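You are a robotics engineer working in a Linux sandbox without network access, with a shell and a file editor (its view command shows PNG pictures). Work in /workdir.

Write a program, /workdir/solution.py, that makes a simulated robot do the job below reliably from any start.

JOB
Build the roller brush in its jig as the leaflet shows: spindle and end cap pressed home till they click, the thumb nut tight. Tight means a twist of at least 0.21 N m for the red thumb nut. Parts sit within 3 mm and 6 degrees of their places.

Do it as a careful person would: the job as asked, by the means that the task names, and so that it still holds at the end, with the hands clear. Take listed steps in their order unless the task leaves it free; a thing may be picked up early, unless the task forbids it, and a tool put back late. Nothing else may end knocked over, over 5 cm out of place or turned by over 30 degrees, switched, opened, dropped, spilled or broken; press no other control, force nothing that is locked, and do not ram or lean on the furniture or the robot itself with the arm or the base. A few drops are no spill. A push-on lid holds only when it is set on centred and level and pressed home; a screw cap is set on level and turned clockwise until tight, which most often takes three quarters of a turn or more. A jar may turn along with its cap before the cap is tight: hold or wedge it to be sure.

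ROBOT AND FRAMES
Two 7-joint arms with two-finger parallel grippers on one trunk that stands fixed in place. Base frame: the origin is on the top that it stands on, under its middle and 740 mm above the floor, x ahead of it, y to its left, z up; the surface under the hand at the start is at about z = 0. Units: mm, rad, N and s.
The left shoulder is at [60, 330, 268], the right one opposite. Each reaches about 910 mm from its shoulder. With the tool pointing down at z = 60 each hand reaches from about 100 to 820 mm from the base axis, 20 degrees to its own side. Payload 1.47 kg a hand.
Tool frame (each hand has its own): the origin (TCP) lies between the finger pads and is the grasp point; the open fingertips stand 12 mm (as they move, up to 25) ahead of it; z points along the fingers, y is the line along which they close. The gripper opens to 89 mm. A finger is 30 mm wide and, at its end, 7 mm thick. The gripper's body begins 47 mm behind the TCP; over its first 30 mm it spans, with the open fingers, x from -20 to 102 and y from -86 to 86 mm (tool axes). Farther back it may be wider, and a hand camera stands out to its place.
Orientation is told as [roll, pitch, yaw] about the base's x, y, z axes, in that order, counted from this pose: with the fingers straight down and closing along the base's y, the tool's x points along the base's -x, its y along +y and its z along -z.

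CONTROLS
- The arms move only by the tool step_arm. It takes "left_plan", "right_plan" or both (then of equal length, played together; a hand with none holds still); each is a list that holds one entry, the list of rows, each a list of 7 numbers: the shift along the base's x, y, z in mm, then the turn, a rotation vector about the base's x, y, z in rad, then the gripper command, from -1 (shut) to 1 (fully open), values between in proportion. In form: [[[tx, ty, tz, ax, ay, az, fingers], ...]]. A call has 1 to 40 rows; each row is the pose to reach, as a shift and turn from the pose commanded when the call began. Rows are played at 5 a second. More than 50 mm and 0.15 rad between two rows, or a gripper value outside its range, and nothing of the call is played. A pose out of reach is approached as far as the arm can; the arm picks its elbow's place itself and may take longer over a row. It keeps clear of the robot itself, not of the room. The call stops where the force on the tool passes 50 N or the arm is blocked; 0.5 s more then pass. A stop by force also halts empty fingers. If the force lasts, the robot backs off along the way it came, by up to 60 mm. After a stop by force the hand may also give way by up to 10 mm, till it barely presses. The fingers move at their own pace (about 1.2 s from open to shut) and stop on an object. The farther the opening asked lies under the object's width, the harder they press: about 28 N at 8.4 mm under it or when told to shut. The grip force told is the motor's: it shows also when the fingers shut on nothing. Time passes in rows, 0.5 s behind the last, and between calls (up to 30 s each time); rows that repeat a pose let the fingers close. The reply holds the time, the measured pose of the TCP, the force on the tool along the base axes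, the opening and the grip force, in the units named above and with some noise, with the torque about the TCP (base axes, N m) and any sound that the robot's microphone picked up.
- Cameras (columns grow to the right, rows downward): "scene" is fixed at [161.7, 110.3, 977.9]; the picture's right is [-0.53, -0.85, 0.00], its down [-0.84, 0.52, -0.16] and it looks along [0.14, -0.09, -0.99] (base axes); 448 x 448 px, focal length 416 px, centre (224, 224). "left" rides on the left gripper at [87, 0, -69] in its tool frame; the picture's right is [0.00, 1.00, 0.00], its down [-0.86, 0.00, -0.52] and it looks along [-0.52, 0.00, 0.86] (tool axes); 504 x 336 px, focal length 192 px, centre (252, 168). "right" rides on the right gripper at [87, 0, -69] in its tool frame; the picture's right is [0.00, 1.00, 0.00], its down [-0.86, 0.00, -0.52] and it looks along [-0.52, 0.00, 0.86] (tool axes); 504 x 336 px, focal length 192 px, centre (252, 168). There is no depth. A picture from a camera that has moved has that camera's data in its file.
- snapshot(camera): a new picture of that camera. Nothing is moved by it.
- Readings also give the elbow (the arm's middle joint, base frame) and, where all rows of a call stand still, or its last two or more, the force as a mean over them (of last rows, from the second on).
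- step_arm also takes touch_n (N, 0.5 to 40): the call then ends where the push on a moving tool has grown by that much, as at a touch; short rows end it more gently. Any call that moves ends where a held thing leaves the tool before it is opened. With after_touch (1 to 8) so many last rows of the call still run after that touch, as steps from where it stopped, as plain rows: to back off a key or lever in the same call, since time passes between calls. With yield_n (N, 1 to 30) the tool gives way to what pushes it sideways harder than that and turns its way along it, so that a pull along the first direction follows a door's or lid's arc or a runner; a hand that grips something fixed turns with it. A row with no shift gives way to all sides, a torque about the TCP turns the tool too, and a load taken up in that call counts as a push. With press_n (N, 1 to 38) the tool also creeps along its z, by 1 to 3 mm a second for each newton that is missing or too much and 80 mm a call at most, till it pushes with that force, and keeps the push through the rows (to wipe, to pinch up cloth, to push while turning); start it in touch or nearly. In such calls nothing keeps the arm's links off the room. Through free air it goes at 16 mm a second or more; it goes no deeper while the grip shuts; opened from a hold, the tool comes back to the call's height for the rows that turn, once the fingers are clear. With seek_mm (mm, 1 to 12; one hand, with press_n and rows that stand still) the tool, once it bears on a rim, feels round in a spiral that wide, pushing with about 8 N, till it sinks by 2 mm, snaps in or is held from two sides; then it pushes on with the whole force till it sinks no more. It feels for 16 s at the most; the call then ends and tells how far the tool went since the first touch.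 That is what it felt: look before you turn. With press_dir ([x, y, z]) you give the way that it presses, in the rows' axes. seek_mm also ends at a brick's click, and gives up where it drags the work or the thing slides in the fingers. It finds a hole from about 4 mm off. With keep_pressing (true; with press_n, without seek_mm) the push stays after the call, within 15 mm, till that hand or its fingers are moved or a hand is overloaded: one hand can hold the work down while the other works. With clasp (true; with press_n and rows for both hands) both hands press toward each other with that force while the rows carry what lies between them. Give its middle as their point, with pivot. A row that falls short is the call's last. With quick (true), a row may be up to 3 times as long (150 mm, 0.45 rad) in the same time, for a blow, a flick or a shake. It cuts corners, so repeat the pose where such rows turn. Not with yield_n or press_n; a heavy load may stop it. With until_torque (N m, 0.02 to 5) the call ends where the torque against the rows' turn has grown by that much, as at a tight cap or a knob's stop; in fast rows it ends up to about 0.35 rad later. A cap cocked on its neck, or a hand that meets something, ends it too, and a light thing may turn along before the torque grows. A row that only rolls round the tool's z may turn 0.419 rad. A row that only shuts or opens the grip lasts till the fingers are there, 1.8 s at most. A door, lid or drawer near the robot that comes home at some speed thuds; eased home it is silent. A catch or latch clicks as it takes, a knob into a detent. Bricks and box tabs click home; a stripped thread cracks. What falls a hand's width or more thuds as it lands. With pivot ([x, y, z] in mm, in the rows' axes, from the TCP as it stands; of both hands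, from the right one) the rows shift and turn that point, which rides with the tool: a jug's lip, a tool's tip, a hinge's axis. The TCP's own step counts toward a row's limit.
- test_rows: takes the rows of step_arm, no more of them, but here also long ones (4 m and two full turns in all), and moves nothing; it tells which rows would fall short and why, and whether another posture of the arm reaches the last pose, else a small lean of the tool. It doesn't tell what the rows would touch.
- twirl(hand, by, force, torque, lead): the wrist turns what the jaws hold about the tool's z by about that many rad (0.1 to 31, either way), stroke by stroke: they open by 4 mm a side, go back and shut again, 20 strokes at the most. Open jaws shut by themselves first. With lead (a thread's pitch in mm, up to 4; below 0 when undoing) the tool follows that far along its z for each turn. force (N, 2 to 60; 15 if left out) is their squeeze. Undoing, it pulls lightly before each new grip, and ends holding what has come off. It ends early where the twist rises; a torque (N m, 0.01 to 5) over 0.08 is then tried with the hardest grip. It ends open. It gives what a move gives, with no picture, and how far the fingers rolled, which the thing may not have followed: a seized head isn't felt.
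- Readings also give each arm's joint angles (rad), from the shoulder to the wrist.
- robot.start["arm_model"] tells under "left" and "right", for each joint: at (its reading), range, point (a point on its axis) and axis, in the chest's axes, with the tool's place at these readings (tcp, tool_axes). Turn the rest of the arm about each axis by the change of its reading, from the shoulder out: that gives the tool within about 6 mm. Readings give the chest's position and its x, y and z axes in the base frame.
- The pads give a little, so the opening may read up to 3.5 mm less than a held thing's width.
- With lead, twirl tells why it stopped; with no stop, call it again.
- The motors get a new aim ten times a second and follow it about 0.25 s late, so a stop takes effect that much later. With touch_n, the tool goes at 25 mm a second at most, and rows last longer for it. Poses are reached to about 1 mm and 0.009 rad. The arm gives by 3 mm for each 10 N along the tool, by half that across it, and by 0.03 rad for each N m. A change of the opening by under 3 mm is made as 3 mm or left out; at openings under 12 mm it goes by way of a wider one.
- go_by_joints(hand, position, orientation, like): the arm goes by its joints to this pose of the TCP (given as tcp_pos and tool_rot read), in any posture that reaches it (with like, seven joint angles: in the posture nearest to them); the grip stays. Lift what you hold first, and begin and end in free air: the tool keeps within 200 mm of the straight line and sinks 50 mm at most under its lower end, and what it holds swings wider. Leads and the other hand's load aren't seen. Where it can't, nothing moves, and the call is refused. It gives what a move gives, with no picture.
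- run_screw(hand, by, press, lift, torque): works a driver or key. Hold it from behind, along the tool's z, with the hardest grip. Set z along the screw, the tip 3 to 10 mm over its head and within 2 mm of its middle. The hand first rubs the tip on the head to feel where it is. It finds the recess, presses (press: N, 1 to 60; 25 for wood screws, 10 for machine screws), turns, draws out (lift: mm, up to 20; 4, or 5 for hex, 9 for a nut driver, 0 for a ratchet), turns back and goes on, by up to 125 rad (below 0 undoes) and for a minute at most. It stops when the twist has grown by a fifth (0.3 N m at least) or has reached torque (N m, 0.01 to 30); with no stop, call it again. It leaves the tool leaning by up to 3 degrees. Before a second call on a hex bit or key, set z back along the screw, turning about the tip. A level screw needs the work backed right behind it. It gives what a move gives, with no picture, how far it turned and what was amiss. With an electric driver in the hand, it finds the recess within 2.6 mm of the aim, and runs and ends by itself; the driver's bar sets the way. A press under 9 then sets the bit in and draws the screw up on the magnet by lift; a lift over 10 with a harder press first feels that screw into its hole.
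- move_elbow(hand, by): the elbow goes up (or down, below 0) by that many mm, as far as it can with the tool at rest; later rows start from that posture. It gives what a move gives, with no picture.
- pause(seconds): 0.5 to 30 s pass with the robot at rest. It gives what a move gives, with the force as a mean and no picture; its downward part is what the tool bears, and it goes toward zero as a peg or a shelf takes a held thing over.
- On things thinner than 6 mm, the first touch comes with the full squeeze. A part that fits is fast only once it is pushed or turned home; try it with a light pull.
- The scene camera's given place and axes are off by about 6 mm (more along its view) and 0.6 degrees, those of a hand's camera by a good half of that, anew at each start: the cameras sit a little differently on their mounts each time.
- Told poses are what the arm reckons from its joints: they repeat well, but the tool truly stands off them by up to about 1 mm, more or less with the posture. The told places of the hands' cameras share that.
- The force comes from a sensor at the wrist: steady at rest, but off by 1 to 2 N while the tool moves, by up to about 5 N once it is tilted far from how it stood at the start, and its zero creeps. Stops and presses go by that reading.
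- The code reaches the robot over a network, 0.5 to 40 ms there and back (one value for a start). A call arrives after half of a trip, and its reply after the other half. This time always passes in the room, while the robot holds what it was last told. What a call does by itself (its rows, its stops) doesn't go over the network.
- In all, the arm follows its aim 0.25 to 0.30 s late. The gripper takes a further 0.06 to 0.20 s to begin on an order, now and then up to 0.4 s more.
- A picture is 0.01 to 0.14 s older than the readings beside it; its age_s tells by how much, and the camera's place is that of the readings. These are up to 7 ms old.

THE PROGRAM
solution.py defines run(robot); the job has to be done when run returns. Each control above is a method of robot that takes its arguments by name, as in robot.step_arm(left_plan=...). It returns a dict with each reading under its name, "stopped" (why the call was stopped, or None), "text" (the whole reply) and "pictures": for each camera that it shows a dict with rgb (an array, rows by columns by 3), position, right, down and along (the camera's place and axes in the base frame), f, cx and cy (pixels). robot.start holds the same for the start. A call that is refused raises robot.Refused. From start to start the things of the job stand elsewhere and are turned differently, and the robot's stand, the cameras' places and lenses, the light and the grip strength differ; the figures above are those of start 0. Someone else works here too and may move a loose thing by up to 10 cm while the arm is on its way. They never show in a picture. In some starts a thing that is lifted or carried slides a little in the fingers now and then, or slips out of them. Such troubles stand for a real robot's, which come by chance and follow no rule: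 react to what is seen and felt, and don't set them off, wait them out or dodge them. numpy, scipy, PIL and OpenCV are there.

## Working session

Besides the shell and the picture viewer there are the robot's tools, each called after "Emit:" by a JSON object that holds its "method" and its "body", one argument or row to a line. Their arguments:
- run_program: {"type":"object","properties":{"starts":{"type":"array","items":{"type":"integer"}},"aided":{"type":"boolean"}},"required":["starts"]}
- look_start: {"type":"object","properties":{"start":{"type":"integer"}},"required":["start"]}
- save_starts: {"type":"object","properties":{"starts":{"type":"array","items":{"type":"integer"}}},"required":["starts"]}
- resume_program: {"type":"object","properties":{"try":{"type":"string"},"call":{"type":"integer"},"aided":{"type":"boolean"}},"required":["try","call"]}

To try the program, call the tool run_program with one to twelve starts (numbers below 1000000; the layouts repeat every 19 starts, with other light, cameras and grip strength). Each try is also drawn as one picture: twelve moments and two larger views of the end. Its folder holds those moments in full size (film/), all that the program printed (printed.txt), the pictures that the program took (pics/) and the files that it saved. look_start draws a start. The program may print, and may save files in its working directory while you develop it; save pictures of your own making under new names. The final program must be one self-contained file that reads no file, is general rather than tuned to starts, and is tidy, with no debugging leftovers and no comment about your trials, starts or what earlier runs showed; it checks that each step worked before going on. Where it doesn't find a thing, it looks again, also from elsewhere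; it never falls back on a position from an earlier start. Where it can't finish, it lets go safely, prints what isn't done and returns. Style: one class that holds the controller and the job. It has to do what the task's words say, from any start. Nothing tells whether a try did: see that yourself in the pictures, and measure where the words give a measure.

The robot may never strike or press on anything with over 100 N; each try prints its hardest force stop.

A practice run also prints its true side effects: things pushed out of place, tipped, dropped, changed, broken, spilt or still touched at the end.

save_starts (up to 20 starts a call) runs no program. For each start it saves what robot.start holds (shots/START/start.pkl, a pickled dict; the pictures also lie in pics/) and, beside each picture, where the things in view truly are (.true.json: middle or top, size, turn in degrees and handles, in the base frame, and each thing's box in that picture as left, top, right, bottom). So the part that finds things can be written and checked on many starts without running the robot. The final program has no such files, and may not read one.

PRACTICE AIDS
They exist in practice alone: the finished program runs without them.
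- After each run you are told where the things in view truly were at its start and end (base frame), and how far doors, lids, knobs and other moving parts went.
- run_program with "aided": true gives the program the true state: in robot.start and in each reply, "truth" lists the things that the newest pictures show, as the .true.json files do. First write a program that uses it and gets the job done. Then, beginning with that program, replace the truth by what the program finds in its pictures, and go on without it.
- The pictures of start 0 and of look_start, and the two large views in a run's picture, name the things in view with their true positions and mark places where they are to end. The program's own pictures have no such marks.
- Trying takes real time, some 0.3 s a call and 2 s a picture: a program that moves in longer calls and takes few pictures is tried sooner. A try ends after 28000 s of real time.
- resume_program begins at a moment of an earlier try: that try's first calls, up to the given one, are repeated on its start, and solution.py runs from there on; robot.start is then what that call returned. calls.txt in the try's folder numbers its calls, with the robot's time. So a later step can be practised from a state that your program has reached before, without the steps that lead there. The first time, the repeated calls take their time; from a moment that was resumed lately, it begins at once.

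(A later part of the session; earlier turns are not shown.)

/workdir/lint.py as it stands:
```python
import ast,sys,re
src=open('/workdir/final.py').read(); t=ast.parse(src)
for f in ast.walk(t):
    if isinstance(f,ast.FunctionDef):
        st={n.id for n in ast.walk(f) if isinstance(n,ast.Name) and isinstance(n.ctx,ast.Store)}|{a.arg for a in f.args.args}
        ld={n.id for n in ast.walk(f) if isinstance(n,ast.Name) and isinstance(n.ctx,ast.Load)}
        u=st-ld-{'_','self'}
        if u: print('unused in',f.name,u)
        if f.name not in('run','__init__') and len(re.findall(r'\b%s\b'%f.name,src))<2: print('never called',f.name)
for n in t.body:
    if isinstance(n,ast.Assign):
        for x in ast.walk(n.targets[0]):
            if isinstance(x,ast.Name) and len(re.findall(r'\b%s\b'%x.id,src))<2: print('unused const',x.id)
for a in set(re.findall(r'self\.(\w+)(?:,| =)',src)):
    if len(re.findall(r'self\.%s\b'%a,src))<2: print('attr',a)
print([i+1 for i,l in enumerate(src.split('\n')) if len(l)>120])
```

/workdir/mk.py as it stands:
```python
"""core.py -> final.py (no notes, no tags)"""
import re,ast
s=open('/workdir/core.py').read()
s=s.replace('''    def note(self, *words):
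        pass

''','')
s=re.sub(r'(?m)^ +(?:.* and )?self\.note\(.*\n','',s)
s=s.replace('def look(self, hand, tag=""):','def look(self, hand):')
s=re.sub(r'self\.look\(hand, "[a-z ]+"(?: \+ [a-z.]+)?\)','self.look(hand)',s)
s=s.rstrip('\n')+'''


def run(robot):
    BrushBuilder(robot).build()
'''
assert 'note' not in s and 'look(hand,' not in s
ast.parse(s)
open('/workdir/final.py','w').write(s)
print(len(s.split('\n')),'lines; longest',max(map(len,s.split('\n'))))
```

```bash
cd /workdir && python3 mk.py && python3 lint.py && cp final.py solution.py && wc solution.py && ls
```

```text
1125 lines; longest 120
[]
 1124  7079 58805 solution.py
b2.py
base.py
cal0r.npy
cal1.py
core.py
d1.py
dev.py
e1.py
e2.py
e3.py
e30.py
e31.py
e32.py
e33.py
e34.py
e4.py
e5.py
e6.py
e7.py
e8.py
e9.py
ed.py
final.py
fingers.pkl
h1.py
h10.py
h11.py
h12.py
h13.py
h14.py
h15.py
h16.py
h17.py
h18.py
h19.py
h2.py
h20.py
h21.py
h22.py
h23.py
h24.py
h25.py
h26.py
h27.py
h28.py
h29.py
h3.py
h30.py
h31.py
h32.py
h32b.py
h33.py
h34.py
h4.py
h5.py
h6.py
h7.py
h8.py
h9.py
lg.sh
lint.py
m3.py
m4.py
m5.py
m6.py
m7.py
mk.py
mkres.py
off.py
old
p1.py
p2.py
p3.py
p4.py
pics
r1.py
r2.py
r3.py
runs
shots
solution.py
start0
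t1.py
t2.py
t3.py
t4.py
t5.py
util.py
v
x1.py
```

```bash
cd /workdir && sed -n 1,420p final.py
```

```text
"""Builds the roller brush in its jig, guided by the hand cameras and the wrist force sensors.

Lengths are in mm and angles in rad. A pose is [x, y, z, yaw, lean]: the tool points down, leans
about the line along which its fingers close, and is turned about the vertical.
"""
import itertools
import math
from collections import namedtuple

import cv2
import numpy as np
from scipy import ndimage
from scipy.optimize import least_squares
from scipy.spatial.transform import Rotation

Kind = namedtuple("Kind", "radius height bore sides tips tint spread light")
# bore, sides: inradius and number of sides of the hole (0: round); tips: height of the fingertips
# over the underside in a grip; tint, spread, light: colour and brightness against the table top.
KINDS = {
    "disc": Kind(27, 8, 7.3, 0, 2, (-.03, .075), .05, (-.2, .6)),
    "green": Kind(26, 20, 6.25, 6, 4, (-.75, -.47), .3, (-2, 0)),
    "blue": Kind(26, 20, 6.25, 6, 4, (-.55, .58), .3, (-2, 0)),
    "orange": Kind(26, 20, 6.25, 6, 4, (.56, -.69), .35, (-2, 0)),
    "spacer": Kind(15, 10, 7.3, 0, 2, (-.05, .1), .08, (-1.2, -.15)),
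    "nut": Kind(14, 12, 4.2, 0, 3, (.62, -.13), .25, (-2, .3)),
    "bearing": Kind(11, 7, 4, 0, 1, (-.02, .06), .13, (-2.5, 1.5)),
    "cap": Kind(16, 19, 0, 0, 4, (-.04, .11), .1, (-2.5, -.7)),
    "spindle": Kind(6, 212, 0, 0, 147, (-.02, .06), .13, (-2.5, 1.5)),
    "jig": Kind(38, 30, 6.2, 6, 0, (-.03, .1), .075, (-.8, 1.5)),
    "block": Kind(35, 26, 0, 0, 0, (.24, -.24), .14, (-1.6, .1)),
}
STACK = ["disc", "green", "spacer", "blue", "spacer", "orange", "spacer", "blue", "spacer", "green", "disc"]
ORDER = ["spindle"] + STACK + ["nut", "bearing", "cap"]
OBLONG = {"jig": [(38, 38), (12, 59)], "block": [(60, 35)]}  # half sides of their rectangles
# Place along the block, height of the underside, and radius and height of the steel rim that shows.
IN_BLOCK = {"spindle": (25, 6, 12, 31), "bearing": (-35, 36, 11, 43)}
COLLAR_TOP, HEX_TOP, THREAD_TOP, CAP_SEAT, SPINDLE_TOP = 35, 182, 200, 205, 220  # heights in the jig
NUT_PITCH, NUT_TORQUE = 1.25, .3
PALM_CLEAR = 181  # the lowest that the TCP can go on the spindle's axis
FOOT_IN = 186  # the TCP gets lower than this only with the held spindle's foot in a hole

SIDE = {"left": 1, "right": -1}
SHOULDER = {hand: np.array([60., 330. * side]) for hand, side in SIDE.items()}
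PARK = {hand: np.array([330, 500 * side, 340, 1.2 * side, 0]) for hand, side in SIDE.items()}
SURVEY = {"left": [(290, 500, 1., .45), (450, 450, .8, .35), (470, 190, .2, .35), (280, 170, 0, .45)],
          "right": [(280, -310, -.4, .45), (450, -290, -.4, .35), (460, -60, 0, .35), (290, -60, 0, .45)]}
TRAVEL_Z = 290
LEANS = (0, -.36, -.55, .45, .8)
RING_LEAN = -.82  # at this lean the hand's body clears the spindle
OPEN = 89.
FORCE_LIMIT = 50
GIVE = np.array([.15, .15, .3])  # how far an upright hand gives for each N
TAU = 2 * math.pi


class Setback(Exception):
    """A step went wrong in a way that another attempt may mend."""


def attitude(yaw, lean=0., roll=0.):
    """The tool's axes, as columns, in the base frame."""
    return Rotation.from_euler("xyz", [roll, lean, yaw]).as_matrix() @ np.diag([-1., 1, -1])


def wrap(angle, period=TAU):
    return (angle + period / 2) % period - period / 2


def heading(angle):
    return np.array([np.cos(angle), np.sin(angle)])


def tip_length(gap):
    """How far the fingertips stand ahead of the TCP at this opening."""
    return float(np.interp(gap, [0, 12, 30, 40, 54, 70, 89], [24.3, 25.1, 24.9, 24.2, 22.1, 18.6, 12]))


class BrushBuilder:
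    def __init__(self, robot):
        self.robot = robot
        self.now = dict(robot.start)
        self.gap = dict.fromkeys(SIDE, OPEN)
        self.active = None
        self.holding = None  # name of the part in the active hand
        self.fitter = None  # the hand that has left the part in work on the spindle
        self.clicked = False
        self.held = None  # the middle of its underside, in the tool's axes
        self.taken_at = None  # the pose in which it was gripped
        self.mount = {hand: np.zeros(6) for hand in SIDE}  # each camera's error, in its tool's axes
        self.table_tint = {}
        self.jig = None
        self.socket = {}  # the jig's socket [x, y, yaw of a flat] as each arm reckons it
        self.block = None
        self.loose = []  # (name, xy) of the parts on the table
        self.mirages = []  # places where a closer look showed no part
        self.misses = []  # (hand, pose) of the grasps that went wrong
        self.clutter = np.zeros((0, 3))
        self.todo = list(ORDER)
        self.stack_top = COLLAR_TOP
        self.surveys = 0

    # ---------------------------------------------------------------- motion

    def call(self, control, **arguments):
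        reply = getattr(self.robot, control)(**arguments)
        self.now.update(reply)
        self.clicked |= "heard: snap" in reply["text"] or "heard: click" in reply["text"]
        return reply

    def tcp(self, hand):
        return np.array(self.now[hand + "_tcp_pos"], float)

    def axes(self, hand):
        return attitude(*self.now[hand + "_tool_rot"][::-1])

    def pose(self, hand):
        """The hand's pose, its yaw counted on through the wrist's whole range."""
        _, lean, yaw = self.now[hand + "_tool_rot"]
        rough = self.yaw_at(hand, self.tcp(hand), self.now[hand + "_joint angles"][6] + math.pi)
        return np.r_[self.tcp(hand), rough + wrap(yaw - rough), lean]

    def width(self, hand):
        return self.now[hand + "_grip_width"]

    @staticmethod
    def polar(hand, xy):
        dx, dy = np.asarray(xy)[:2] - SHOULDER[hand]
        return np.array([math.hypot(dx, dy), math.atan2(dy, dx)])

    def yaw_at(self, hand, xy, turn):
        """The yaw at which the wrist's last joint stands `turn` (0 to 2 pi) from the start of its range."""
        return self.polar(hand, xy)[1] + SIDE[hand] * turn

    def turn_at(self, hand, xy, yaw):
        return SIDE[hand] * (yaw - self.polar(hand, xy)[1])

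    def line(self, start, path, stride=45., swing=.14):
        """The poses along a path, in steps small enough for one row each."""
        poses = []
        for goal in np.array(path, float):
            change = goal - start
            steps = math.ceil(max(np.linalg.norm(change[:3]) / stride, np.linalg.norm(change[3:]) / swing, 1))
            poses += [start + change * (i + 1) / steps for i in range(steps)]
            start = goal
        return poses

    def rows(self, hand, poses):
        """The shifts and turns that lead from the present pose to these, a turn counted on past half a circle."""
        place, axes, rows, last = self.tcp(hand), self.axes(hand), [], np.array([0., 0, 0, 1])
        for pose in poses:
            quat = Rotation.from_matrix(attitude(*pose[3:]) @ axes.T).as_quat()
            last = quat if quat @ last > 0 else -quat
            sine = np.linalg.norm(last[:3]) + 1e-12
            rows.append(np.r_[pose[:3] - place, last[:3] / sine * 2 * math.atan2(sine, last[3])])
        return rows

    def step(self, hand, rows, **options):
        """Plays rows of shifts and turns; returns why they were stopped, or None."""
        plan = [[*map(float, row), 2 * self.gap[hand] / OPEN - 1] for row in rows]
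        stopped = self.call("step_arm", **{hand + "_plan": [plan]}, **options)["stopped"]
        if self.holding and self.width(hand) < self.gap[hand] + 3:
            lost, self.holding = self.holding, None
            raise Setback(f"the {lost} slipped out of the fingers")
        return stopped

    def play(self, hand, rows, touch=None):
        """Plays rows to their end or, with `touch` (N), to a contact."""
        stopped = self.step(hand, rows, **({"touch_n": touch} if touch and touch < FORCE_LIMIT else {}))
        if stopped and not (touch and "force" in stopped):
            raise Setback(f"the {hand} arm stopped: {stopped}")

    def go(self, hand, *path, hold=0):
        poses = self.line(self.pose(hand), path)
        poses += poses[-1:] * hold
        while poses:
            poses = self.line(self.pose(hand), poses)
            self.play(hand, self.rows(hand, poses[:40]))
            poses = poses[40:]
        error = np.abs(self.pose(hand) - path[-1])
        if error[:3].max() > 8 or error[3:].max() > .1:
            raise Setback(f"the {hand} arm fell short")

    def nudge(self, hand, x=0., y=0., z=0., turn=0., stride=45., hold=0, touch=None):
        """A straight move from where the hand was last sent."""
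        change = np.array([x, y, z, 0, 0, turn])
        rows = self.line(np.zeros(6), [change], stride)
        self.play(hand, rows + rows[-1:] * hold, touch)

    def aim(self, hand, within=.35):
        """Brings the held part over the socket."""
        for _ in range(5):
            error = self.socket[hand][:2] - self.part(hand)[:2]
            if np.linalg.norm(error) < within:
                return
            self.nudge(hand, *error)

    def route(self, hand, start, goal):
        """Up to the travel height, round the arm's own column to above the goal, and down."""
        start, goal = np.array(start, float), np.array(goal, float)
        ends = [np.r_[self.polar(hand, pose), max(pose[2], TRAVEL_Z), pose[3:]] for pose in (start, goal)]
        steps = math.ceil(max(np.linalg.norm((goal - start)[:2]) / 170, 1))
        arc = [np.r_[SHOULDER[hand] + p[0] * heading(p[1]), p[2:]] for p in np.linspace(*ends, steps + 1)]
        path = arc + [goal]
        return [b for a, b in zip([start] + path, path) if np.abs(b - a).max() > 1e-6] or [goal]

    def travel(self, hand, goal, hold=0):
        if self.active not in (None, hand):
            self.park(self.active)
        self.active = hand
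        self.go(hand, *self.route(hand, self.pose(hand), goal), hold=hold)
        if goal[2] > SPINDLE_TOP and self.now[hand + "_elbow"][2] < 400:
            self.call("move_elbow", hand=hand, by=300)

    def park(self, hand):
        self.travel(hand, PARK[hand])
        self.active = None

    def unwind(self, hand):
        """Parks the arm with its elbow up and its wrist in the turn that yaw_at counts from."""
        side, pose = SIDE[hand], PARK[hand]
        posture = [-side * self.polar(hand, pose)[1], -.3, 0, 1.9, 0, 1.2, self.turn_at(hand, pose, pose[3]) - math.pi]
        self.call("go_by_joints", hand=hand, position=pose[:3].tolist(), orientation=[0, 0, float(pose[3])],
                  like=posture)

    def reaches(self, hand, path):
        if self.active not in (None, hand):
            self.park(self.active)
        rows = [[*map(float, row), 1] for row in self.rows(hand, self.line(self.pose(hand), path, 250, 1.))]
        text = self.robot.test_rows(**{hand + "_plan": [rows]})["text"]
        return "every row is in reach" in text

    def grip(self, hand, gap):
        self.gap[hand] = min(max(gap, 0), OPEN)
        self.nudge(hand)

    def force(self, hand):
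        return np.array(self.now[hand + "_ft_force"], float)

    def press(self, hand, force, shift=(0, 0), turns=(0,) * 4):
        """Presses down with this force through a sideways shift and these turns, and keeps up the push."""
        self.step(hand, [[*shift, 0, 0, 0, turn] for turn in turns], press_n=force, keep_pressing=True)

    def push_home(self, hand):
        """Pushes harder and harder till a click is heard, then eases off.

        Under the load the arm gives sideways, which would jam the part, so it is steered back all along.
        """
        start = self.tcp(hand)

        def relief():
            return (start - self.tcp(hand)) * [1, 1, 0] + GIVE * self.force(hand)

        for force in (8, 14, 20, 25, 30, 35, 38, 38):
            if not self.clicked:
                self.press(hand, force, relief()[:2])
        if not self.clicked:
            self.nudge(hand, z=-12, stride=.8, touch=FORCE_LIMIT)
        for _ in range(5):
            if np.linalg.norm(self.force(hand)) > 5:
                self.nudge(hand, *relief())

    # ---------------------------------------------------------------- seeing

    def look(self, hand):
        picture = self.call("snapshot", camera=hand)["pictures"][hand]
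        colour = np.log(cv2.GaussianBlur(picture["rgb"].astype(np.float32), (0, 0), 1.) + 6)
        return dict(picture, hand=hand, tcp=self.tcp(hand), axes=self.axes(hand), gap=self.width(hand),
                    light=colour.mean(2), tint=colour[..., [0, 2]] - colour[..., [1]])

    def camera(self, view, mount=None):
        """The camera's true place and axes (rows: right, down, along)."""
        mount = self.mount[view["hand"]] if mount is None else mount
        turn = Rotation.from_rotvec(view["axes"] @ mount[3:]).as_matrix()
        axes = np.array([view["right"], view["down"], view["along"]])
        return view["position"] + view["axes"] @ mount[:3], axes @ turn.T

    def project(self, view, points, mount=None):
        place, axes = self.camera(view, mount)
        seen = (np.asarray(points, float) - place) @ axes.T
        return seen[..., :2] * view["f"] / np.maximum(seen[..., 2:], 1e-3) + [view["cx"], view["cy"]]

    def sample(self, view, image, x, y, z):
        """The image's values where it shows these points."""
        pixels = (self.project(view, np.stack(np.broadcast_arrays(x, y, z), -1)) - .5).clip(-9, 999).astype(np.float32)
        return cv2.remap(image.astype(np.float32), pixels[..., 0], pixels[..., 1], cv2.INTER_LINEAR)

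    @staticmethod
    def commonest_tint(views):
        tints = np.concatenate([view["tint"][:185:2, 100:400:2].reshape(-1, 2) for view in views])
        counts, reds, blues = np.histogram2d(*tints.T, bins=100, range=[[-.5, .5]] * 2)
        i, j = np.unravel_index(ndimage.gaussian_filter(counts, 1).argmax(), counts.shape)
        tint = np.array([reds[i], blues[j]])
        for _ in range(4):
            tint = tints[np.linalg.norm(tints - tint, axis=1) < .025].mean(0)
        return tint

    def study(self, view):
        """Marks the bare table top, and counts tint and brightness from it."""
        tint = view["tint"] - self.table_tint[view["hand"]]
        row, column = np.indices(view["light"].shape)
        clear = (row < 185) | ((row < 295) & (abs(column - view["cx"]) < .7 * view["gap"]))  # not the hand itself
        bare = (np.linalg.norm(cv2.blur(tint, (3, 3)), axis=2) < .03) & clear
        bare = cv2.morphologyEx(bare.astype(np.float32), cv2.MORPH_OPEN, np.ones((3, 3)))
        usual = (view["light"] * bare).sum() / (bare.sum() + 1)
        table = (cv2.blur(view["light"] * bare, (61, 61)) + .02 * usual) / (cv2.blur(bare, (61, 61)) + .02)
        light = view["light"] - table
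        return dict(view, light=light, tint=tint, clear=clear, bare=(bare > 0) & (light > -.7))

    @staticmethod
    def coloured(view, name):
        kind = KINDS[name]
        return ((np.linalg.norm(view["tint"] - kind.tint, axis=2) < kind.spread) & view["clear"] & ~view["bare"]
                & (view["light"] > kind.light[0]) & (view["light"] < kind.light[1]))

    def spot(self, views, name, centre=(310, 120), span=(390, 640)):
        """Patches of a thing's colour and outline on the bare table, as (score, [x, y, yaw]), best first."""
        kind, cell = KINDS[name], 4. if name in OBLONG else 2.5
        x, y = np.meshgrid(*[np.arange(c - s, c + s, cell) for c, s in zip(centre, span)], indexing="ij")
        size = int((2 * kind.radius + 20) / cell)
        a, b = np.mgrid[-size:size + 1, -size:size + 1] * cell
        yaws, shapes = [0.], [np.hypot(a, b) - kind.radius]
        if name in OBLONG:
            yaws = np.radians(np.arange(0, 180, 10))
            shapes = [np.min([np.maximum(abs(a * c + b * s) - length, abs(b * c - a * s) - width)
                              for length, width in OBLONG[name]], axis=0) for c, s in map(heading, yaws)]

        def mean(image, region):
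            return cv2.filter2D(image, -1, (region / region.sum()).astype(np.float32))

        scores = []
        for view in views:
            own, bare, clear = (self.sample(view, image, x, y, 7 if name == "jig" else kind.height / 2)
                                for image in (self.coloured(view, name), view["bare"], view["clear"]))
            scores.append([])
            for shape in shapes:
                core, rim = (shape < -1.5) & (np.hypot(a, b) >= kind.bore), (shape > 5) & (shape < 17)
                if name == "block":  # wood is told by its size alone, as other things may stand close by
                    score = (mean(own, core) - 3 * mean(own, rim)) * mean(clear, rim)
                else:
                    alone = np.minimum(1, 2.2 * mean(bare, rim) / np.maximum(mean(clear, rim), .5))
                    score = (mean(own, core) - mean(own, rim)) * alone
                scores[-1].append(ndimage.gaussian_filter(score, 1))
        scores = np.sort(scores, axis=0)[-2:].mean(0)
        best = scores.max(0)
        peaks = np.argwhere((best == ndimage.maximum_filter(best, int(2.5 * kind.radius / cell))) & (best > .3))
        found = [(float(best[i, j]), np.array([x[i, j], y[i, j], yaws[scores[:, i, j].argmax()]])) for i, j in peaks]
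        return sorted(found, key=lambda item: -item[0])

    @staticmethod
    def outline(radius, sides, yaw, count=48):
        """Points and outward normals of a circle, or of a hexagon with a flat facing `yaw`."""
        if sides:
            angles = np.repeat(yaw + np.arange(sides) * TAU / sides, count // sides)
            along = np.tile(np.linspace(-.42, .42, count // sides), sides)[:, None]
        else:
            angles, along = np.arange(count) * TAU / count, 0
        normals = np.stack([np.cos(angles), np.sin(angles)], 1)
        return radius * (normals + along * normals[:, ::-1] * [-1, 1]), normals

    def fit(self, view, centre, radius, sides=0, search=8., image=None):
        """Fits a level outline near `centre` that is brighter outside, in the picture or in `image`.

        Returns its centre, the yaw of a flat, and how much of it shows as an edge (0 to 1).
        """
        cell, half = .25, 1.2 * radius + search + 1
        ticks = np.arange(-half, half, cell)
        image = view["rgb"].mean(2) if image is None else image
        grey = self.sample(view, image, centre[0] + ticks[:, None], centre[1] + ticks, centre[2])
        slopes = [np.tanh(4 / cell * ndimage.gaussian_filter(np.log(grey + 8), 2, order=order))
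                  for order in ((1, 0), (0, 1))]
        size, best = int(1.2 * radius / cell) + 3, (-1e9,)
        for yaw in np.radians(np.arange(0, 60, 6) if sides else [0]):
            points, normals = self.outline(radius, sides, yaw, 96)
            cells = tuple(np.round(points / cell).astype(int).T + size)
            total = 0
            for slope, part in zip(slopes, normals.T):
                pattern = np.zeros((2 * size + 1,) * 2, np.float32)
                np.add.at(pattern, cells, part / len(part))
                total = total + cv2.matchTemplate(slope, pattern, cv2.TM_CCORR)
            if total.max() > best[0]:
                best = total.max(), (np.array(np.unravel_index(total.argmax(), total.shape)) + size) * cell - half, yaw
        score, middle, yaw = best
        for reach in (1.5, 1.2, 1.):
            points, normals = self.outline(radius, sides, yaw)
            across = np.arange(-reach - .5, reach + .51, .1)
            probes = (middle + points)[:, None] + across[:, None] * normals[:, None]
            profiles = ndimage.map_coordinates(grey, np.moveaxis((probes + half) / cell, -1, 0), order=1)
            rise = np.maximum(ndimage.gaussian_filter1d(profiles, 2, axis=1, order=1), 0)[:, 5:-5]
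            strength = rise.max(1)
            rise = np.maximum(rise - strength[:, None] / 2, 0)
            offsets = rise @ across[5:-5] / (rise.sum(1) + 1e-9)
            weights = trust = np.minimum(strength / (np.median(strength) + 1e-9), 1)
            model = np.column_stack([normals, np.ones(len(points)), (points * normals[:, ::-1]) @ [1, -1]])
            for _ in range(4):
                step = np.linalg.lstsq(model * weights[:, None], offsets * weights, rcond=1e-6)[0]
                weights = trust / np.hypot(1, (offsets - model @ step) / .15)
            middle, radius, yaw = middle + step[:2], radius + step[2], yaw + step[3]
        return np.r_[centre[:2] + middle, centre[2]], yaw, score

    def finger_shift(self, views):
        """The camera's offset on its mount, from where the dark fingertips show against these backgrounds."""
        view, inner = views[0], OPEN / 2
        grey = cv2.GaussianBlur(np.max([each["rgb"].mean(2) for each in views], axis=0), (0, 0), 1.)
        edges = ([(x, inner, 10.6, -1) for x in range(-13, 15, 4)] + [(-14.3, inner, z, -1) for z in range(-11, 11, 3)]
                 + [(15.7, inner + 7, z, 1) for z in range(1, 11, 3)])
        x, y, z, outward = np.array([(x, side * y, z, side * out) for x, y, z, out in edges for side in (1, -1)]).T
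        shift = np.zeros(3)
        for step in (1.2, .2):
            shifts = shift + step * np.mgrid[-11:12, -11:12, -11:12].reshape(3, -1).T
            probes = [np.stack([x, y + away * outward, z], 1) - shifts[:, None] for away in (.7, -.7)]
            beside, on = (self.sample(view, grey, *(view["tcp"] + points @ view["axes"].T).T) for points in probes)
            shift = shifts[np.tanh(2 * (beside - on) / np.median(grey)).sum(0).argmax()]
        return shift

    def photograph_table(self):
        """Pictures of the whole table; each round is taken from other places."""
        nudge = np.array([(0, 0), (-45, 50), (15, -55), (-60, -30)][self.surveys % 4])
        self.surveys += 1
        views = []
        for hand in SIDE:
```

```bash
cd /workdir && sed -n 420,790p final.py
```

```text
        for hand in SIDE:
            taken = []
            self.grip(hand, OPEN)
            for x, y, yaw, lean in SURVEY[hand]:
                self.travel(hand, [*(nudge + (x, y)), 340, yaw, lean], hold=1)
                taken.append(self.look(hand))
            if hand not in self.table_tint:
                self.table_tint[hand] = self.commonest_tint(taken)
                self.mount[hand][:3] = self.finger_shift(taken)
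            views += map(self.study, taken)
        return views

    def gaps_in_wood(self, views, block):
        """How plainly the steel parts that are left show on the wood, if the block stands like this."""
        rings, total = heading(np.linspace(0, TAU, 24))[:, None] * [[7], [18]], 0
        for view, name in itertools.product(views, IN_BLOCK.keys() & self.todo):
            along, _, _, height = IN_BLOCK[name]
            x, y = (block[:2] + along * heading(block[2]))[:, None, None] + rings
            inside, around = self.sample(view, self.coloured(view, "block"), x, y, height - 3).mean(1)
            total += around - inside
        return total

    def find_block(self, views, near=None):
        """Sets the block's place, with its yaw pointing at the spindle's end; tells whether it was seen."""
        spots = self.spot(views, "block") if near is None else self.spot(views, "block", near, (180, 180))
        found = self.likeliest([spot for spot in spots if near is None or math.dist(spot[1][:2], near[:2]) < 115], 45)
        if found:
            self.block = max(found[0], found[0] + [0, 0, math.pi], key=lambda block: self.gaps_in_wood(views, block))
        return bool(found)

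    def off_table(self, xy):
        """Whether this place is taken by the jig, the camera's pole or an arm's column."""
        along, across = (abs((xy[:2] - self.jig[:2]) @ heading(self.jig[2] + turn)) for turn in (0, TAU / 4))
        return (any(along < length + 4 and across < width + 4 for length, width in OBLONG["jig"])
                or math.hypot(*xy[:2]) < 55 or any(math.dist(xy[:2], column) < 66 for column in SHOULDER.values()))

    def likeliest(self, found, within=15):
        """The places of these (score, place), best first; one that failed a closer look counts for less."""
        def merit(item):
            return item[0] - .3 * any(math.dist(item[1][:2], xy) < within for xy in self.mirages)

        return [place for _, place in sorted(found, key=merit, reverse=True)]

    def candidates(self, views, name, least, *region):
        """Where these pictures show a part of this kind that isn't known yet, likeliest first."""
        found = [(score, place[:2]) for score, place in self.spot(views, name, *region)
                 if score > least and not self.off_table(place)
                 and all(math.dist(place[:2], xy) > 18 for _, xy in self.loose)]
        return self.likeliest(found)

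    @staticmethod
    def open_table(view):
        """The wide stretches of bare table top; a small patch of its colour may be something white."""
        bare = view["bare"] & (cv2.blur(view["tint"][..., 1], (7, 7)) < .018)
        patches, _ = ndimage.label(ndimage.binary_opening(bare, np.ones((5, 5))))
        return (patches > 0) & (np.bincount(patches.ravel())[patches] > 500)

    def map_table(self, views):
        """Finds the block, the loose parts and whatever else stands tall on the table."""
        self.find_block(views)
        self.loose = []
        names = ["green", "blue", "orange", "nut", "disc", "cap", "spacer"]
        for name in names + ["bearing"] * (self.todo[0] == "bearing"):
            found = self.candidates(views, name, .85 if name == "bearing" else .3)
            self.loose += [(name, xy) for xy in found[:self.todo.count(name)]]
        x, y = np.mgrid[-60:700:8., -520:760:8.]
        hidden = (x > 60) | (abs(y) > 460)
        known = [(xy, 45) for _, xy in self.loose] + [(xy, 90) for xy in (*SHOULDER.values(), (0, 0), self.jig)]
        for centre, radius in known + [(self.block, 70)] * (self.block is not None):
            hidden &= np.hypot(x - centre[0], y - centre[1]) > radius
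        open_table = [self.open_table(view) for view in views]
        heights = np.zeros(x.shape)
        for z, top in ((0, 0), (45, 0), (70, 100), (100, 130), (130, 165), (165, 210), (210, 265)):
            hidden &= ~np.any([self.sample(view, mask, x, y, z) > .5 for view, mask in zip(views, open_table)], axis=0)
            heights[ndimage.binary_opening(hidden, np.ones((3, 3)))] = top
        heights = ndimage.grey_closing(heights, 11)
        self.clutter = np.stack([x, y, heights], -1)[heights > 0]

    def calibrate(self, hand):
        """Finds the camera's error and the socket's place together, from views all round the socket."""
        jig, sights = KINDS["jig"], []
        socket, shift = np.r_[self.jig[:2], jig.height], self.mount[hand][:3]

        def misfit(unknowns):
            errors = [self.project(view, unknowns[6:], unknowns[:6]) - pixel for view, pixel, _ in sights]
            return np.r_[np.ravel(errors) / .2, (unknowns[:3] - shift) / 1.5, unknowns[3:6] / .008,
                         (unknowns[8] - jig.height) / .3]

        self.grip(hand, OPEN)
        for turn, stations in ((4.2, ((0, 100), (0, 25), (0, 200))), (2.6, ((0, 25),)),
                               (1.1, ((0, 200), (50, 100), (-50, 100), (0, 25)))):
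            yaw = self.yaw_at(hand, socket, turn)
            above = np.r_[socket[:2], TRAVEL_Z, yaw, 0]
            if not self.reaches(hand, self.route(hand, self.pose(hand), above)):
                continue
            self.travel(hand, above)
            for aside, height in stations:
                pose = np.r_[socket[:2] + aside * heading(yaw + TAU / 4), jig.height + height, yaw, 0]
                if self.clearance(hand, pose, OPEN, self.obstacles(pose)) < 2:
                    continue
                self.go(hand, pose, hold=1)
                view = self.look(hand)
                centre, _, score = self.fit(view, socket, jig.bore, 6, search=14 if len(sights) < 3 else 8)
                if score > .4:
                    sights.append((view, self.project(view, centre), height))
                    solved = least_squares(misfit, np.r_[self.mount[hand], socket], loss="soft_l1", x_scale="jac").x
                    self.mount[hand], socket = solved[:6], solved[6:]
        if len(sights) >= 4:
            nearest = min(height for _, _, height in sights)
            flats = [self.fit(view, socket, jig.bore, 6, search=2)[1]
                     for view, _, height in sights if height == nearest]
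            self.socket[hand] = np.r_[socket[:2], np.angle(np.exp(6j * np.array(flats)).sum()) / 6]
            self.jig[:2] = socket[:2]

    # ---------------------------------------------------------------- planning

    def obstacles(self, near, spare=None):
        """Points on everything that a hand could meet near this place, but for the part at `spare`."""
        def drum(xy, radius, *heights):
            rings = [self.outline(r, 0, 0, int(r * 1.3) + 4)[0] for r in np.arange(radius, 0, -10)]
            return np.array([[*point, z] for point in np.vstack(rings) + xy[:2] for z in heights])

        def slab(place, half_length, half_width, *heights):
            a, b = (np.linspace(-half, half, int(half / 3) + 2) for half in (half_length, half_width))
            along, across = heading(place[2]), heading(place[2] + TAU / 4)
            return np.array([[*(place[:2] + i * along + j * across), z] for i in a for j in b for z in heights])

        points = [self.clutter, drum(np.zeros(2), 50, 20, 45), slab(np.array([-17., 0, 0]), 93, 30, 88, 112),
                  slab(self.jig, 38, 38, 6), slab(self.jig, 12, 59, 12), drum(self.jig, 30, 15, 30)]
        points += [drum(np.array([-.23 * (z - 110), 0]), 15, z) for z in range(120, 500, 20)]
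        for column in SHOULDER.values():
            points += [drum(column, 63, 15), drum(column, 48, *range(40, 340, 40))]
        if "spindle" not in self.todo:
            points += [drum(self.jig, 27, *np.arange(self.stack_top, 30, -15)), drum(self.jig, 7, *range(228, 30, -15))]
        things = [(xy, KINDS[name].radius, [KINDS[name].height]) for name, xy in self.loose]
        if self.block is not None:
            points.append(slab(self.block, 60, 35, 26))
            things.append((self.in_block("bearing"), 11, [43]))
            if "spindle" in self.todo:
                things.append((self.in_block("spindle"), 8, range(220, 30, -15)))
        points += [drum(xy, radius, *heights) for xy, radius, heights in things
                   if spare is None or np.linalg.norm(xy[:2] - spare[:2]) > 15]
        points = np.vstack(points)
        return points[np.linalg.norm(points[:, :2] - near[:2], axis=1) < np.where(points[:, 2] > 100, 480, 300)]

    def clearance(self, hand, pose, gap, points):
        """The least room round the hand as it comes along its own axis to this pose."""
        axes, inner = attitude(*pose[3:]), gap / 2
        x, y, z = ((points - pose[:3]) @ axes).T
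        y = abs(y)
        # x from, x to, |y| from, |y| to, foremost z: fingers, knuckles, body, camera, wrist
        boxes = [(-15, 15, inner - 7, inner + 11, 25), (-17, 17, inner, inner + 27, -18),
                 (-22, 22, -9, inner + 46, -43), (-28, 28, -9, 59, -43), (-42, 42, -9, 59, -76), (-64, 0, -9, 34, -76),
                 (72, 122, -9, 24, -56), (0, 96, -9, 24, -84), (-48, 48, -9, 48, -150)]
        room = min(np.max([x0 - x, x - x1, y0 - y, y - y1, z - front], axis=0).min(initial=99)
                   for x0, x1, y0, y1, front in boxes)
        inward = np.r_[-heading(self.polar(hand, pose)[1]), 0]
        joint = pose[:3] - 250 * axes[:, 2] + 70 * np.cross(axes[:, 2], np.cross(inward, axes[:, 2]))
        tall = points[(points[:, 0] > 150) & (points[:, 2] > 100)]
        for along in (0, 60, 120, 180):  # the forearm, whose way to the elbow is known less and less well
            centre = joint + along * (.8 * inward + [0, 0, .6])
            room = min(room, np.linalg.norm(tall - centre, axis=1).min(initial=999) - 58 - .3 * along)
        return room

    @staticmethod
    def grasp_pose(name, place, yaw, lean):
        """The pose in which the fingertips hold a part whose underside has its middle at `place`."""
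        kind, axes = KINDS[name], attitude(yaw, lean)
        corner = 15 * np.clip(lean / .52, -1, 1)  # a leaning finger grips with its lower corner
        touch = place + [0, 0, kind.tips + (15 - abs(corner)) * abs(math.sin(lean))]
        return np.r_[touch + corner * axes[:, 0] - tip_length(2 * kind.radius) * axes[:, 2], yaw, lean]

    @staticmethod
    def backed(pose, distance):
        return pose - np.r_[distance * attitude(*pose[3:])[:, 2], 0, 0]

    @staticmethod
    def opening(name):
        return 40. if name == "spindle" else 2. * KINDS[name].radius + 14

    def in_block(self, name):
        along, underside = IN_BLOCK[name][:2]
        return np.r_[self.block[:2] + along * heading(self.block[2]), underside]

    def like_a_miss(self, hand, pose):
        """The cost of a grasp for being like those that went wrong at this place."""
        return sum(5 + 5 * (abs(wrap(pose[3] - miss[3], math.pi)) < .5) for other, miss in self.misses
                   if other == hand and pose[4] == miss[4] and math.dist(pose[:2], miss[:2]) < 25)

    def grasps(self, name, place, hands, leans, flat=None):
        """The poses in which these hands could hold a part at `place`, as (cost, hand, pose, room), handiest first."""
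        points, choices = self.obstacles(place, spare=place), []
        lifts = (0, 7) if 15 < KINDS[name].height < 25 else (0,)  # a tall part may be gripped higher up
        for hand in hands:
            distance = self.polar(hand, place)[0]
            other_column = math.dist(place[:2], SHOULDER[hand] * [1, -1])
            turns = np.arange(.3, TAU - .25, TAU / 36)
            if flat is not None:
                turns = (self.turn_at(hand, place, flat + TAU / 4) + np.arange(6) * TAU / 6) % TAU
            for turn, lean, lift in itertools.product(turns[(turns > .25) & (turns < TAU - .25)], leans, lifts):
                wrist = np.linalg.norm([distance, 0] + 247 * math.sin(lean) * heading(turn))
                if other_column > 150 and 212 < wrist < 680 and (lean <= 0 or (distance < 420 and wrist < 520)):
                    pose = self.grasp_pose(name, place + [0, 0, lift], self.yaw_at(hand, place, turn), lean)
                    room = self.clearance(hand, pose, self.opening(name), points)
                    cost = (8 * (lean != 0 or hand not in self.socket) + (2 if lean > 0 else 5) * abs(lean)
                            + .4 * abs(turn - 1.2) + .5 * (hand != self.active) + .4 * lift + 12 * (other_column < 215)
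                            + max(wrist - 560, 240 - wrist, 0) / 20 - min(room, 12) / 3 + (10 - 2 * room) * (room < 0))
                    choices.append((cost + self.like_a_miss(hand, pose), hand, pose, room))
        return sorted(choices, key=lambda choice: choice[0])

    def reachable(self, choices, least_room, lead_in=()):
        """The first of these choices, as (hand, pose), that the arm can reach and leave again, or None."""
        tried = []
        for _, hand, pose, room in choices:
            alike = (hand == other and np.abs(pose - failed)[3:].max() < .2 for other, failed in tried)
            if room < least_room or any(alike):
                continue
            way_in = self.route(hand, lead_in[-1] if lead_in else self.pose(hand), self.backed(pose, 90))
            if self.reaches(hand, [*lead_in, *way_in, pose, *way_in[:-3:-1]]):
                return hand, pose
            tried.append((hand, pose))
        return None

    def plan_grasp(self, name, place):
        """The handiest hand and pose that reach the part and keep clear of all else."""
        if name == "spindle":
            choices = self.grasps(name, place, self.socket, (0,), self.block[2])
        else:
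            choices = self.grasps(name, place, SIDE, LEANS)
        plan = self.reachable(choices, -15)
        if plan is None:
            self.mirages.append(place[:2])
            raise Setback(f"no hand reaches the {name}")
        return plan

    # ---------------------------------------------------------------- picking

    def survey(self):
        self.map_table(self.photograph_table())

    def expected(self, name):
        """Where the underside of the next part of this kind should be."""
        for _ in range(3):
            places = [xy for other, xy in self.loose if other == name]
            if places:
                return np.r_[min(places, key=lambda xy: math.dist(xy, self.jig[:2])), 0]
            if name in IN_BLOCK and self.block is not None:
                return self.in_block(name)
            self.survey()
        raise Setback(f"no {name} is to be seen")

    def forget(self, place):
        self.loose = [(name, xy) for name, xy in self.loose if np.linalg.norm(xy - place[:2]) > 15]

    def steel_rim(self, view, name, place):
        """The place of the spindle or the bearing, by its steel rim on the wood."""
        radius, height = IN_BLOCK[name][2:]
        redness = 100 * np.exp(view["tint"][..., 0] - view["tint"][..., 1])
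        centre, _, score = self.fit(view, np.r_[place[:2], height], radius, search=11, image=redness)
        return np.r_[centre[:2], place[2]] if score > .2 else None

    def sight(self, hand, name, place):
        """Looks for the part from close by. Returns where it is now, or None."""
        view, kind = self.study(self.look(hand)), KINDS[name]
        if place[2] > 0:
            seen = self.steel_rim(view, name, self.in_block(name)) if self.find_block([view], self.block) else None
            if seen is None:
                self.mirages.append(self.block[:2])
            return seen
        self.forget(place)
        least = .25 if self.pose(hand)[4] < -.1 else .5  # a slanting view shows more of its side than of its top
        near = self.candidates([view], name, least, place, (60, 60))
        xy = next((xy for xy in near if math.dist(xy, place[:2]) < 15), None)
        if xy is None:
            self.mirages.append(place[:2])
            moved = self.candidates([view], name, .6, place, (130, 130))
            if not moved:
                return None
            place = xy = moved[0]
        centre, _, score = self.fit(view, np.r_[xy, kind.height], kind.bore or kind.radius, kind.sides, search=6)
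        xy = (centre if score > .4 else place)[:2]
        self.loose.append((name, xy))
        return np.r_[xy, 0]

    def pick(self, name):
        """Grips a part of this kind; returns the hand."""
        kind = KINDS[name]
        for _ in range(6):
            place = self.expected(name)
            hand, pose = self.plan_grasp(name, place)
            self.gap[hand] = self.opening(name)
            self.travel(hand, self.backed(pose, 90), hold=1)
            seen = self.sight(hand, name, place)
            if seen is None:
                self.survey()
            elif np.linalg.norm(seen - place) < 10:
                break
        else:
            raise Setback(f"the {name} isn't where it was seen")
        pose[:3] += seen - place
        self.misses.append((hand, pose))
        self.go(hand, self.backed(pose, 45 if name == "spindle" else 30))
        self.nudge(hand, *(pose[:3] - self.tcp(hand)), touch=6)
        if self.tcp(hand)[2] > pose[2] + 3:
            self.go(hand, self.backed(pose, 90))
            raise Setback(f"the {hand} hand didn't get down to the {name}")
        if name == "spindle":
            closer = self.steel_rim(self.study(self.look(hand)), name, seen)
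            seen = seen if closer is None else closer
        self.grip(hand, 2 * kind.radius - 12)
        held = (seen - self.tcp(hand)) @ self.axes(hand)
        if not -3 < self.width(hand) - 2 * kind.radius < 1.2:
            self.grip(hand, self.opening(name))
            self.go(hand, self.backed(pose, 90))
            self.mirages.append(seen[:2])
            raise Setback(f"the fingers didn't close on the {name}")
        self.misses.pop()
        self.forget(seen)
        self.holding, self.held, self.taken_at = name, held * [1, 0, 1], self.pose(hand)
        return hand

    def release(self, hand):
        name, self.holding = self.holding, None
        self.grip(hand, self.opening(name))

    def free_spots(self, name, near):
        """Other free spots on the table from which an upright hand can take a part to the jig, nearest first."""
        spots = [np.array([x, y, 0.]) for x in range(130, 470, 20) for y in range(-320, 600, 20)
                 if math.dist((x, y), near[:2]) > 25 and math.dist((x, y), self.jig[:2]) > 110]
        for spot in sorted(spots, key=lambda spot: math.dist(spot[:2], near[:2])):
            takers = [hand for hand in self.socket if 250 < self.polar(hand, spot)[0] < 600]
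            if takers and np.linalg.norm((self.obstacles(spot) - spot)[:, :2], axis=1).min() > KINDS[name].radius + 18:
                if any(cost < 2 and room > 8 for cost, *_, room in self.grasps(name, spot, takers, (0,))):
                    yield spot

    def plan_aside(self, hand, away):
        """The nearest free spot to which the held part can be taken by way of `away`, and the pose there."""
        lean = min(LEANS, key=lambda lean: abs(lean - away[4]))
        for spot in self.free_spots(self.holding, self.tcp(hand)):
            choices = self.grasps(self.holding, spot, [hand], (lean,))
            plan = self.reachable([choice for choice in choices if abs(choice[2][3] - away[3]) < 2.6], 6, [away])
            if plan:
                return spot, np.r_[spot - attitude(*plan[1][3:]) @ self.held, plan[1][3:]]
        raise Setback(f"there is no room to put the {self.holding} down")

    def set_aside(self, hand):
        """Puts the held part down where it can be taken upright; a spot that proves to be taken is left."""
        for _ in range(3):
            away = self.backed(self.pose(hand), 90 * (self.tcp(hand)[2] < 100))
            spot, pose = self.plan_aside(hand, away)
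            self.go(hand, away, *self.route(hand, away, self.backed(pose, 90)), self.backed(pose, 35))
            self.nudge(hand, *(pose[:3] - self.tcp(hand) - [0, 0, 2]), touch=4)
            if self.tcp(hand)[2] < pose[2] + 6:
                break
            self.clutter = np.vstack([self.clutter, spot + [0, 0, 20]])
        self.loose.append((self.holding, spot[:2]))
        self.release(hand)
        self.go(hand, self.backed(self.pose(hand), 90))

    def clear_round_jig(self):
        """Moves away the parts that the growing brush would shut in."""
        for name, xy in list(self.loose):
            if math.dist(xy, self.jig[:2]) < 75:
                self.set_aside(self.pick(name))

    def fetch(self, name):
        """Picks a part so that an upright hand that reaches the jig holds it; returns that hand."""
        for _ in range(3):
            hand = self.pick(name)
            if hand in self.socket and abs(self.pose(hand)[4]) < .1:
                return hand
```

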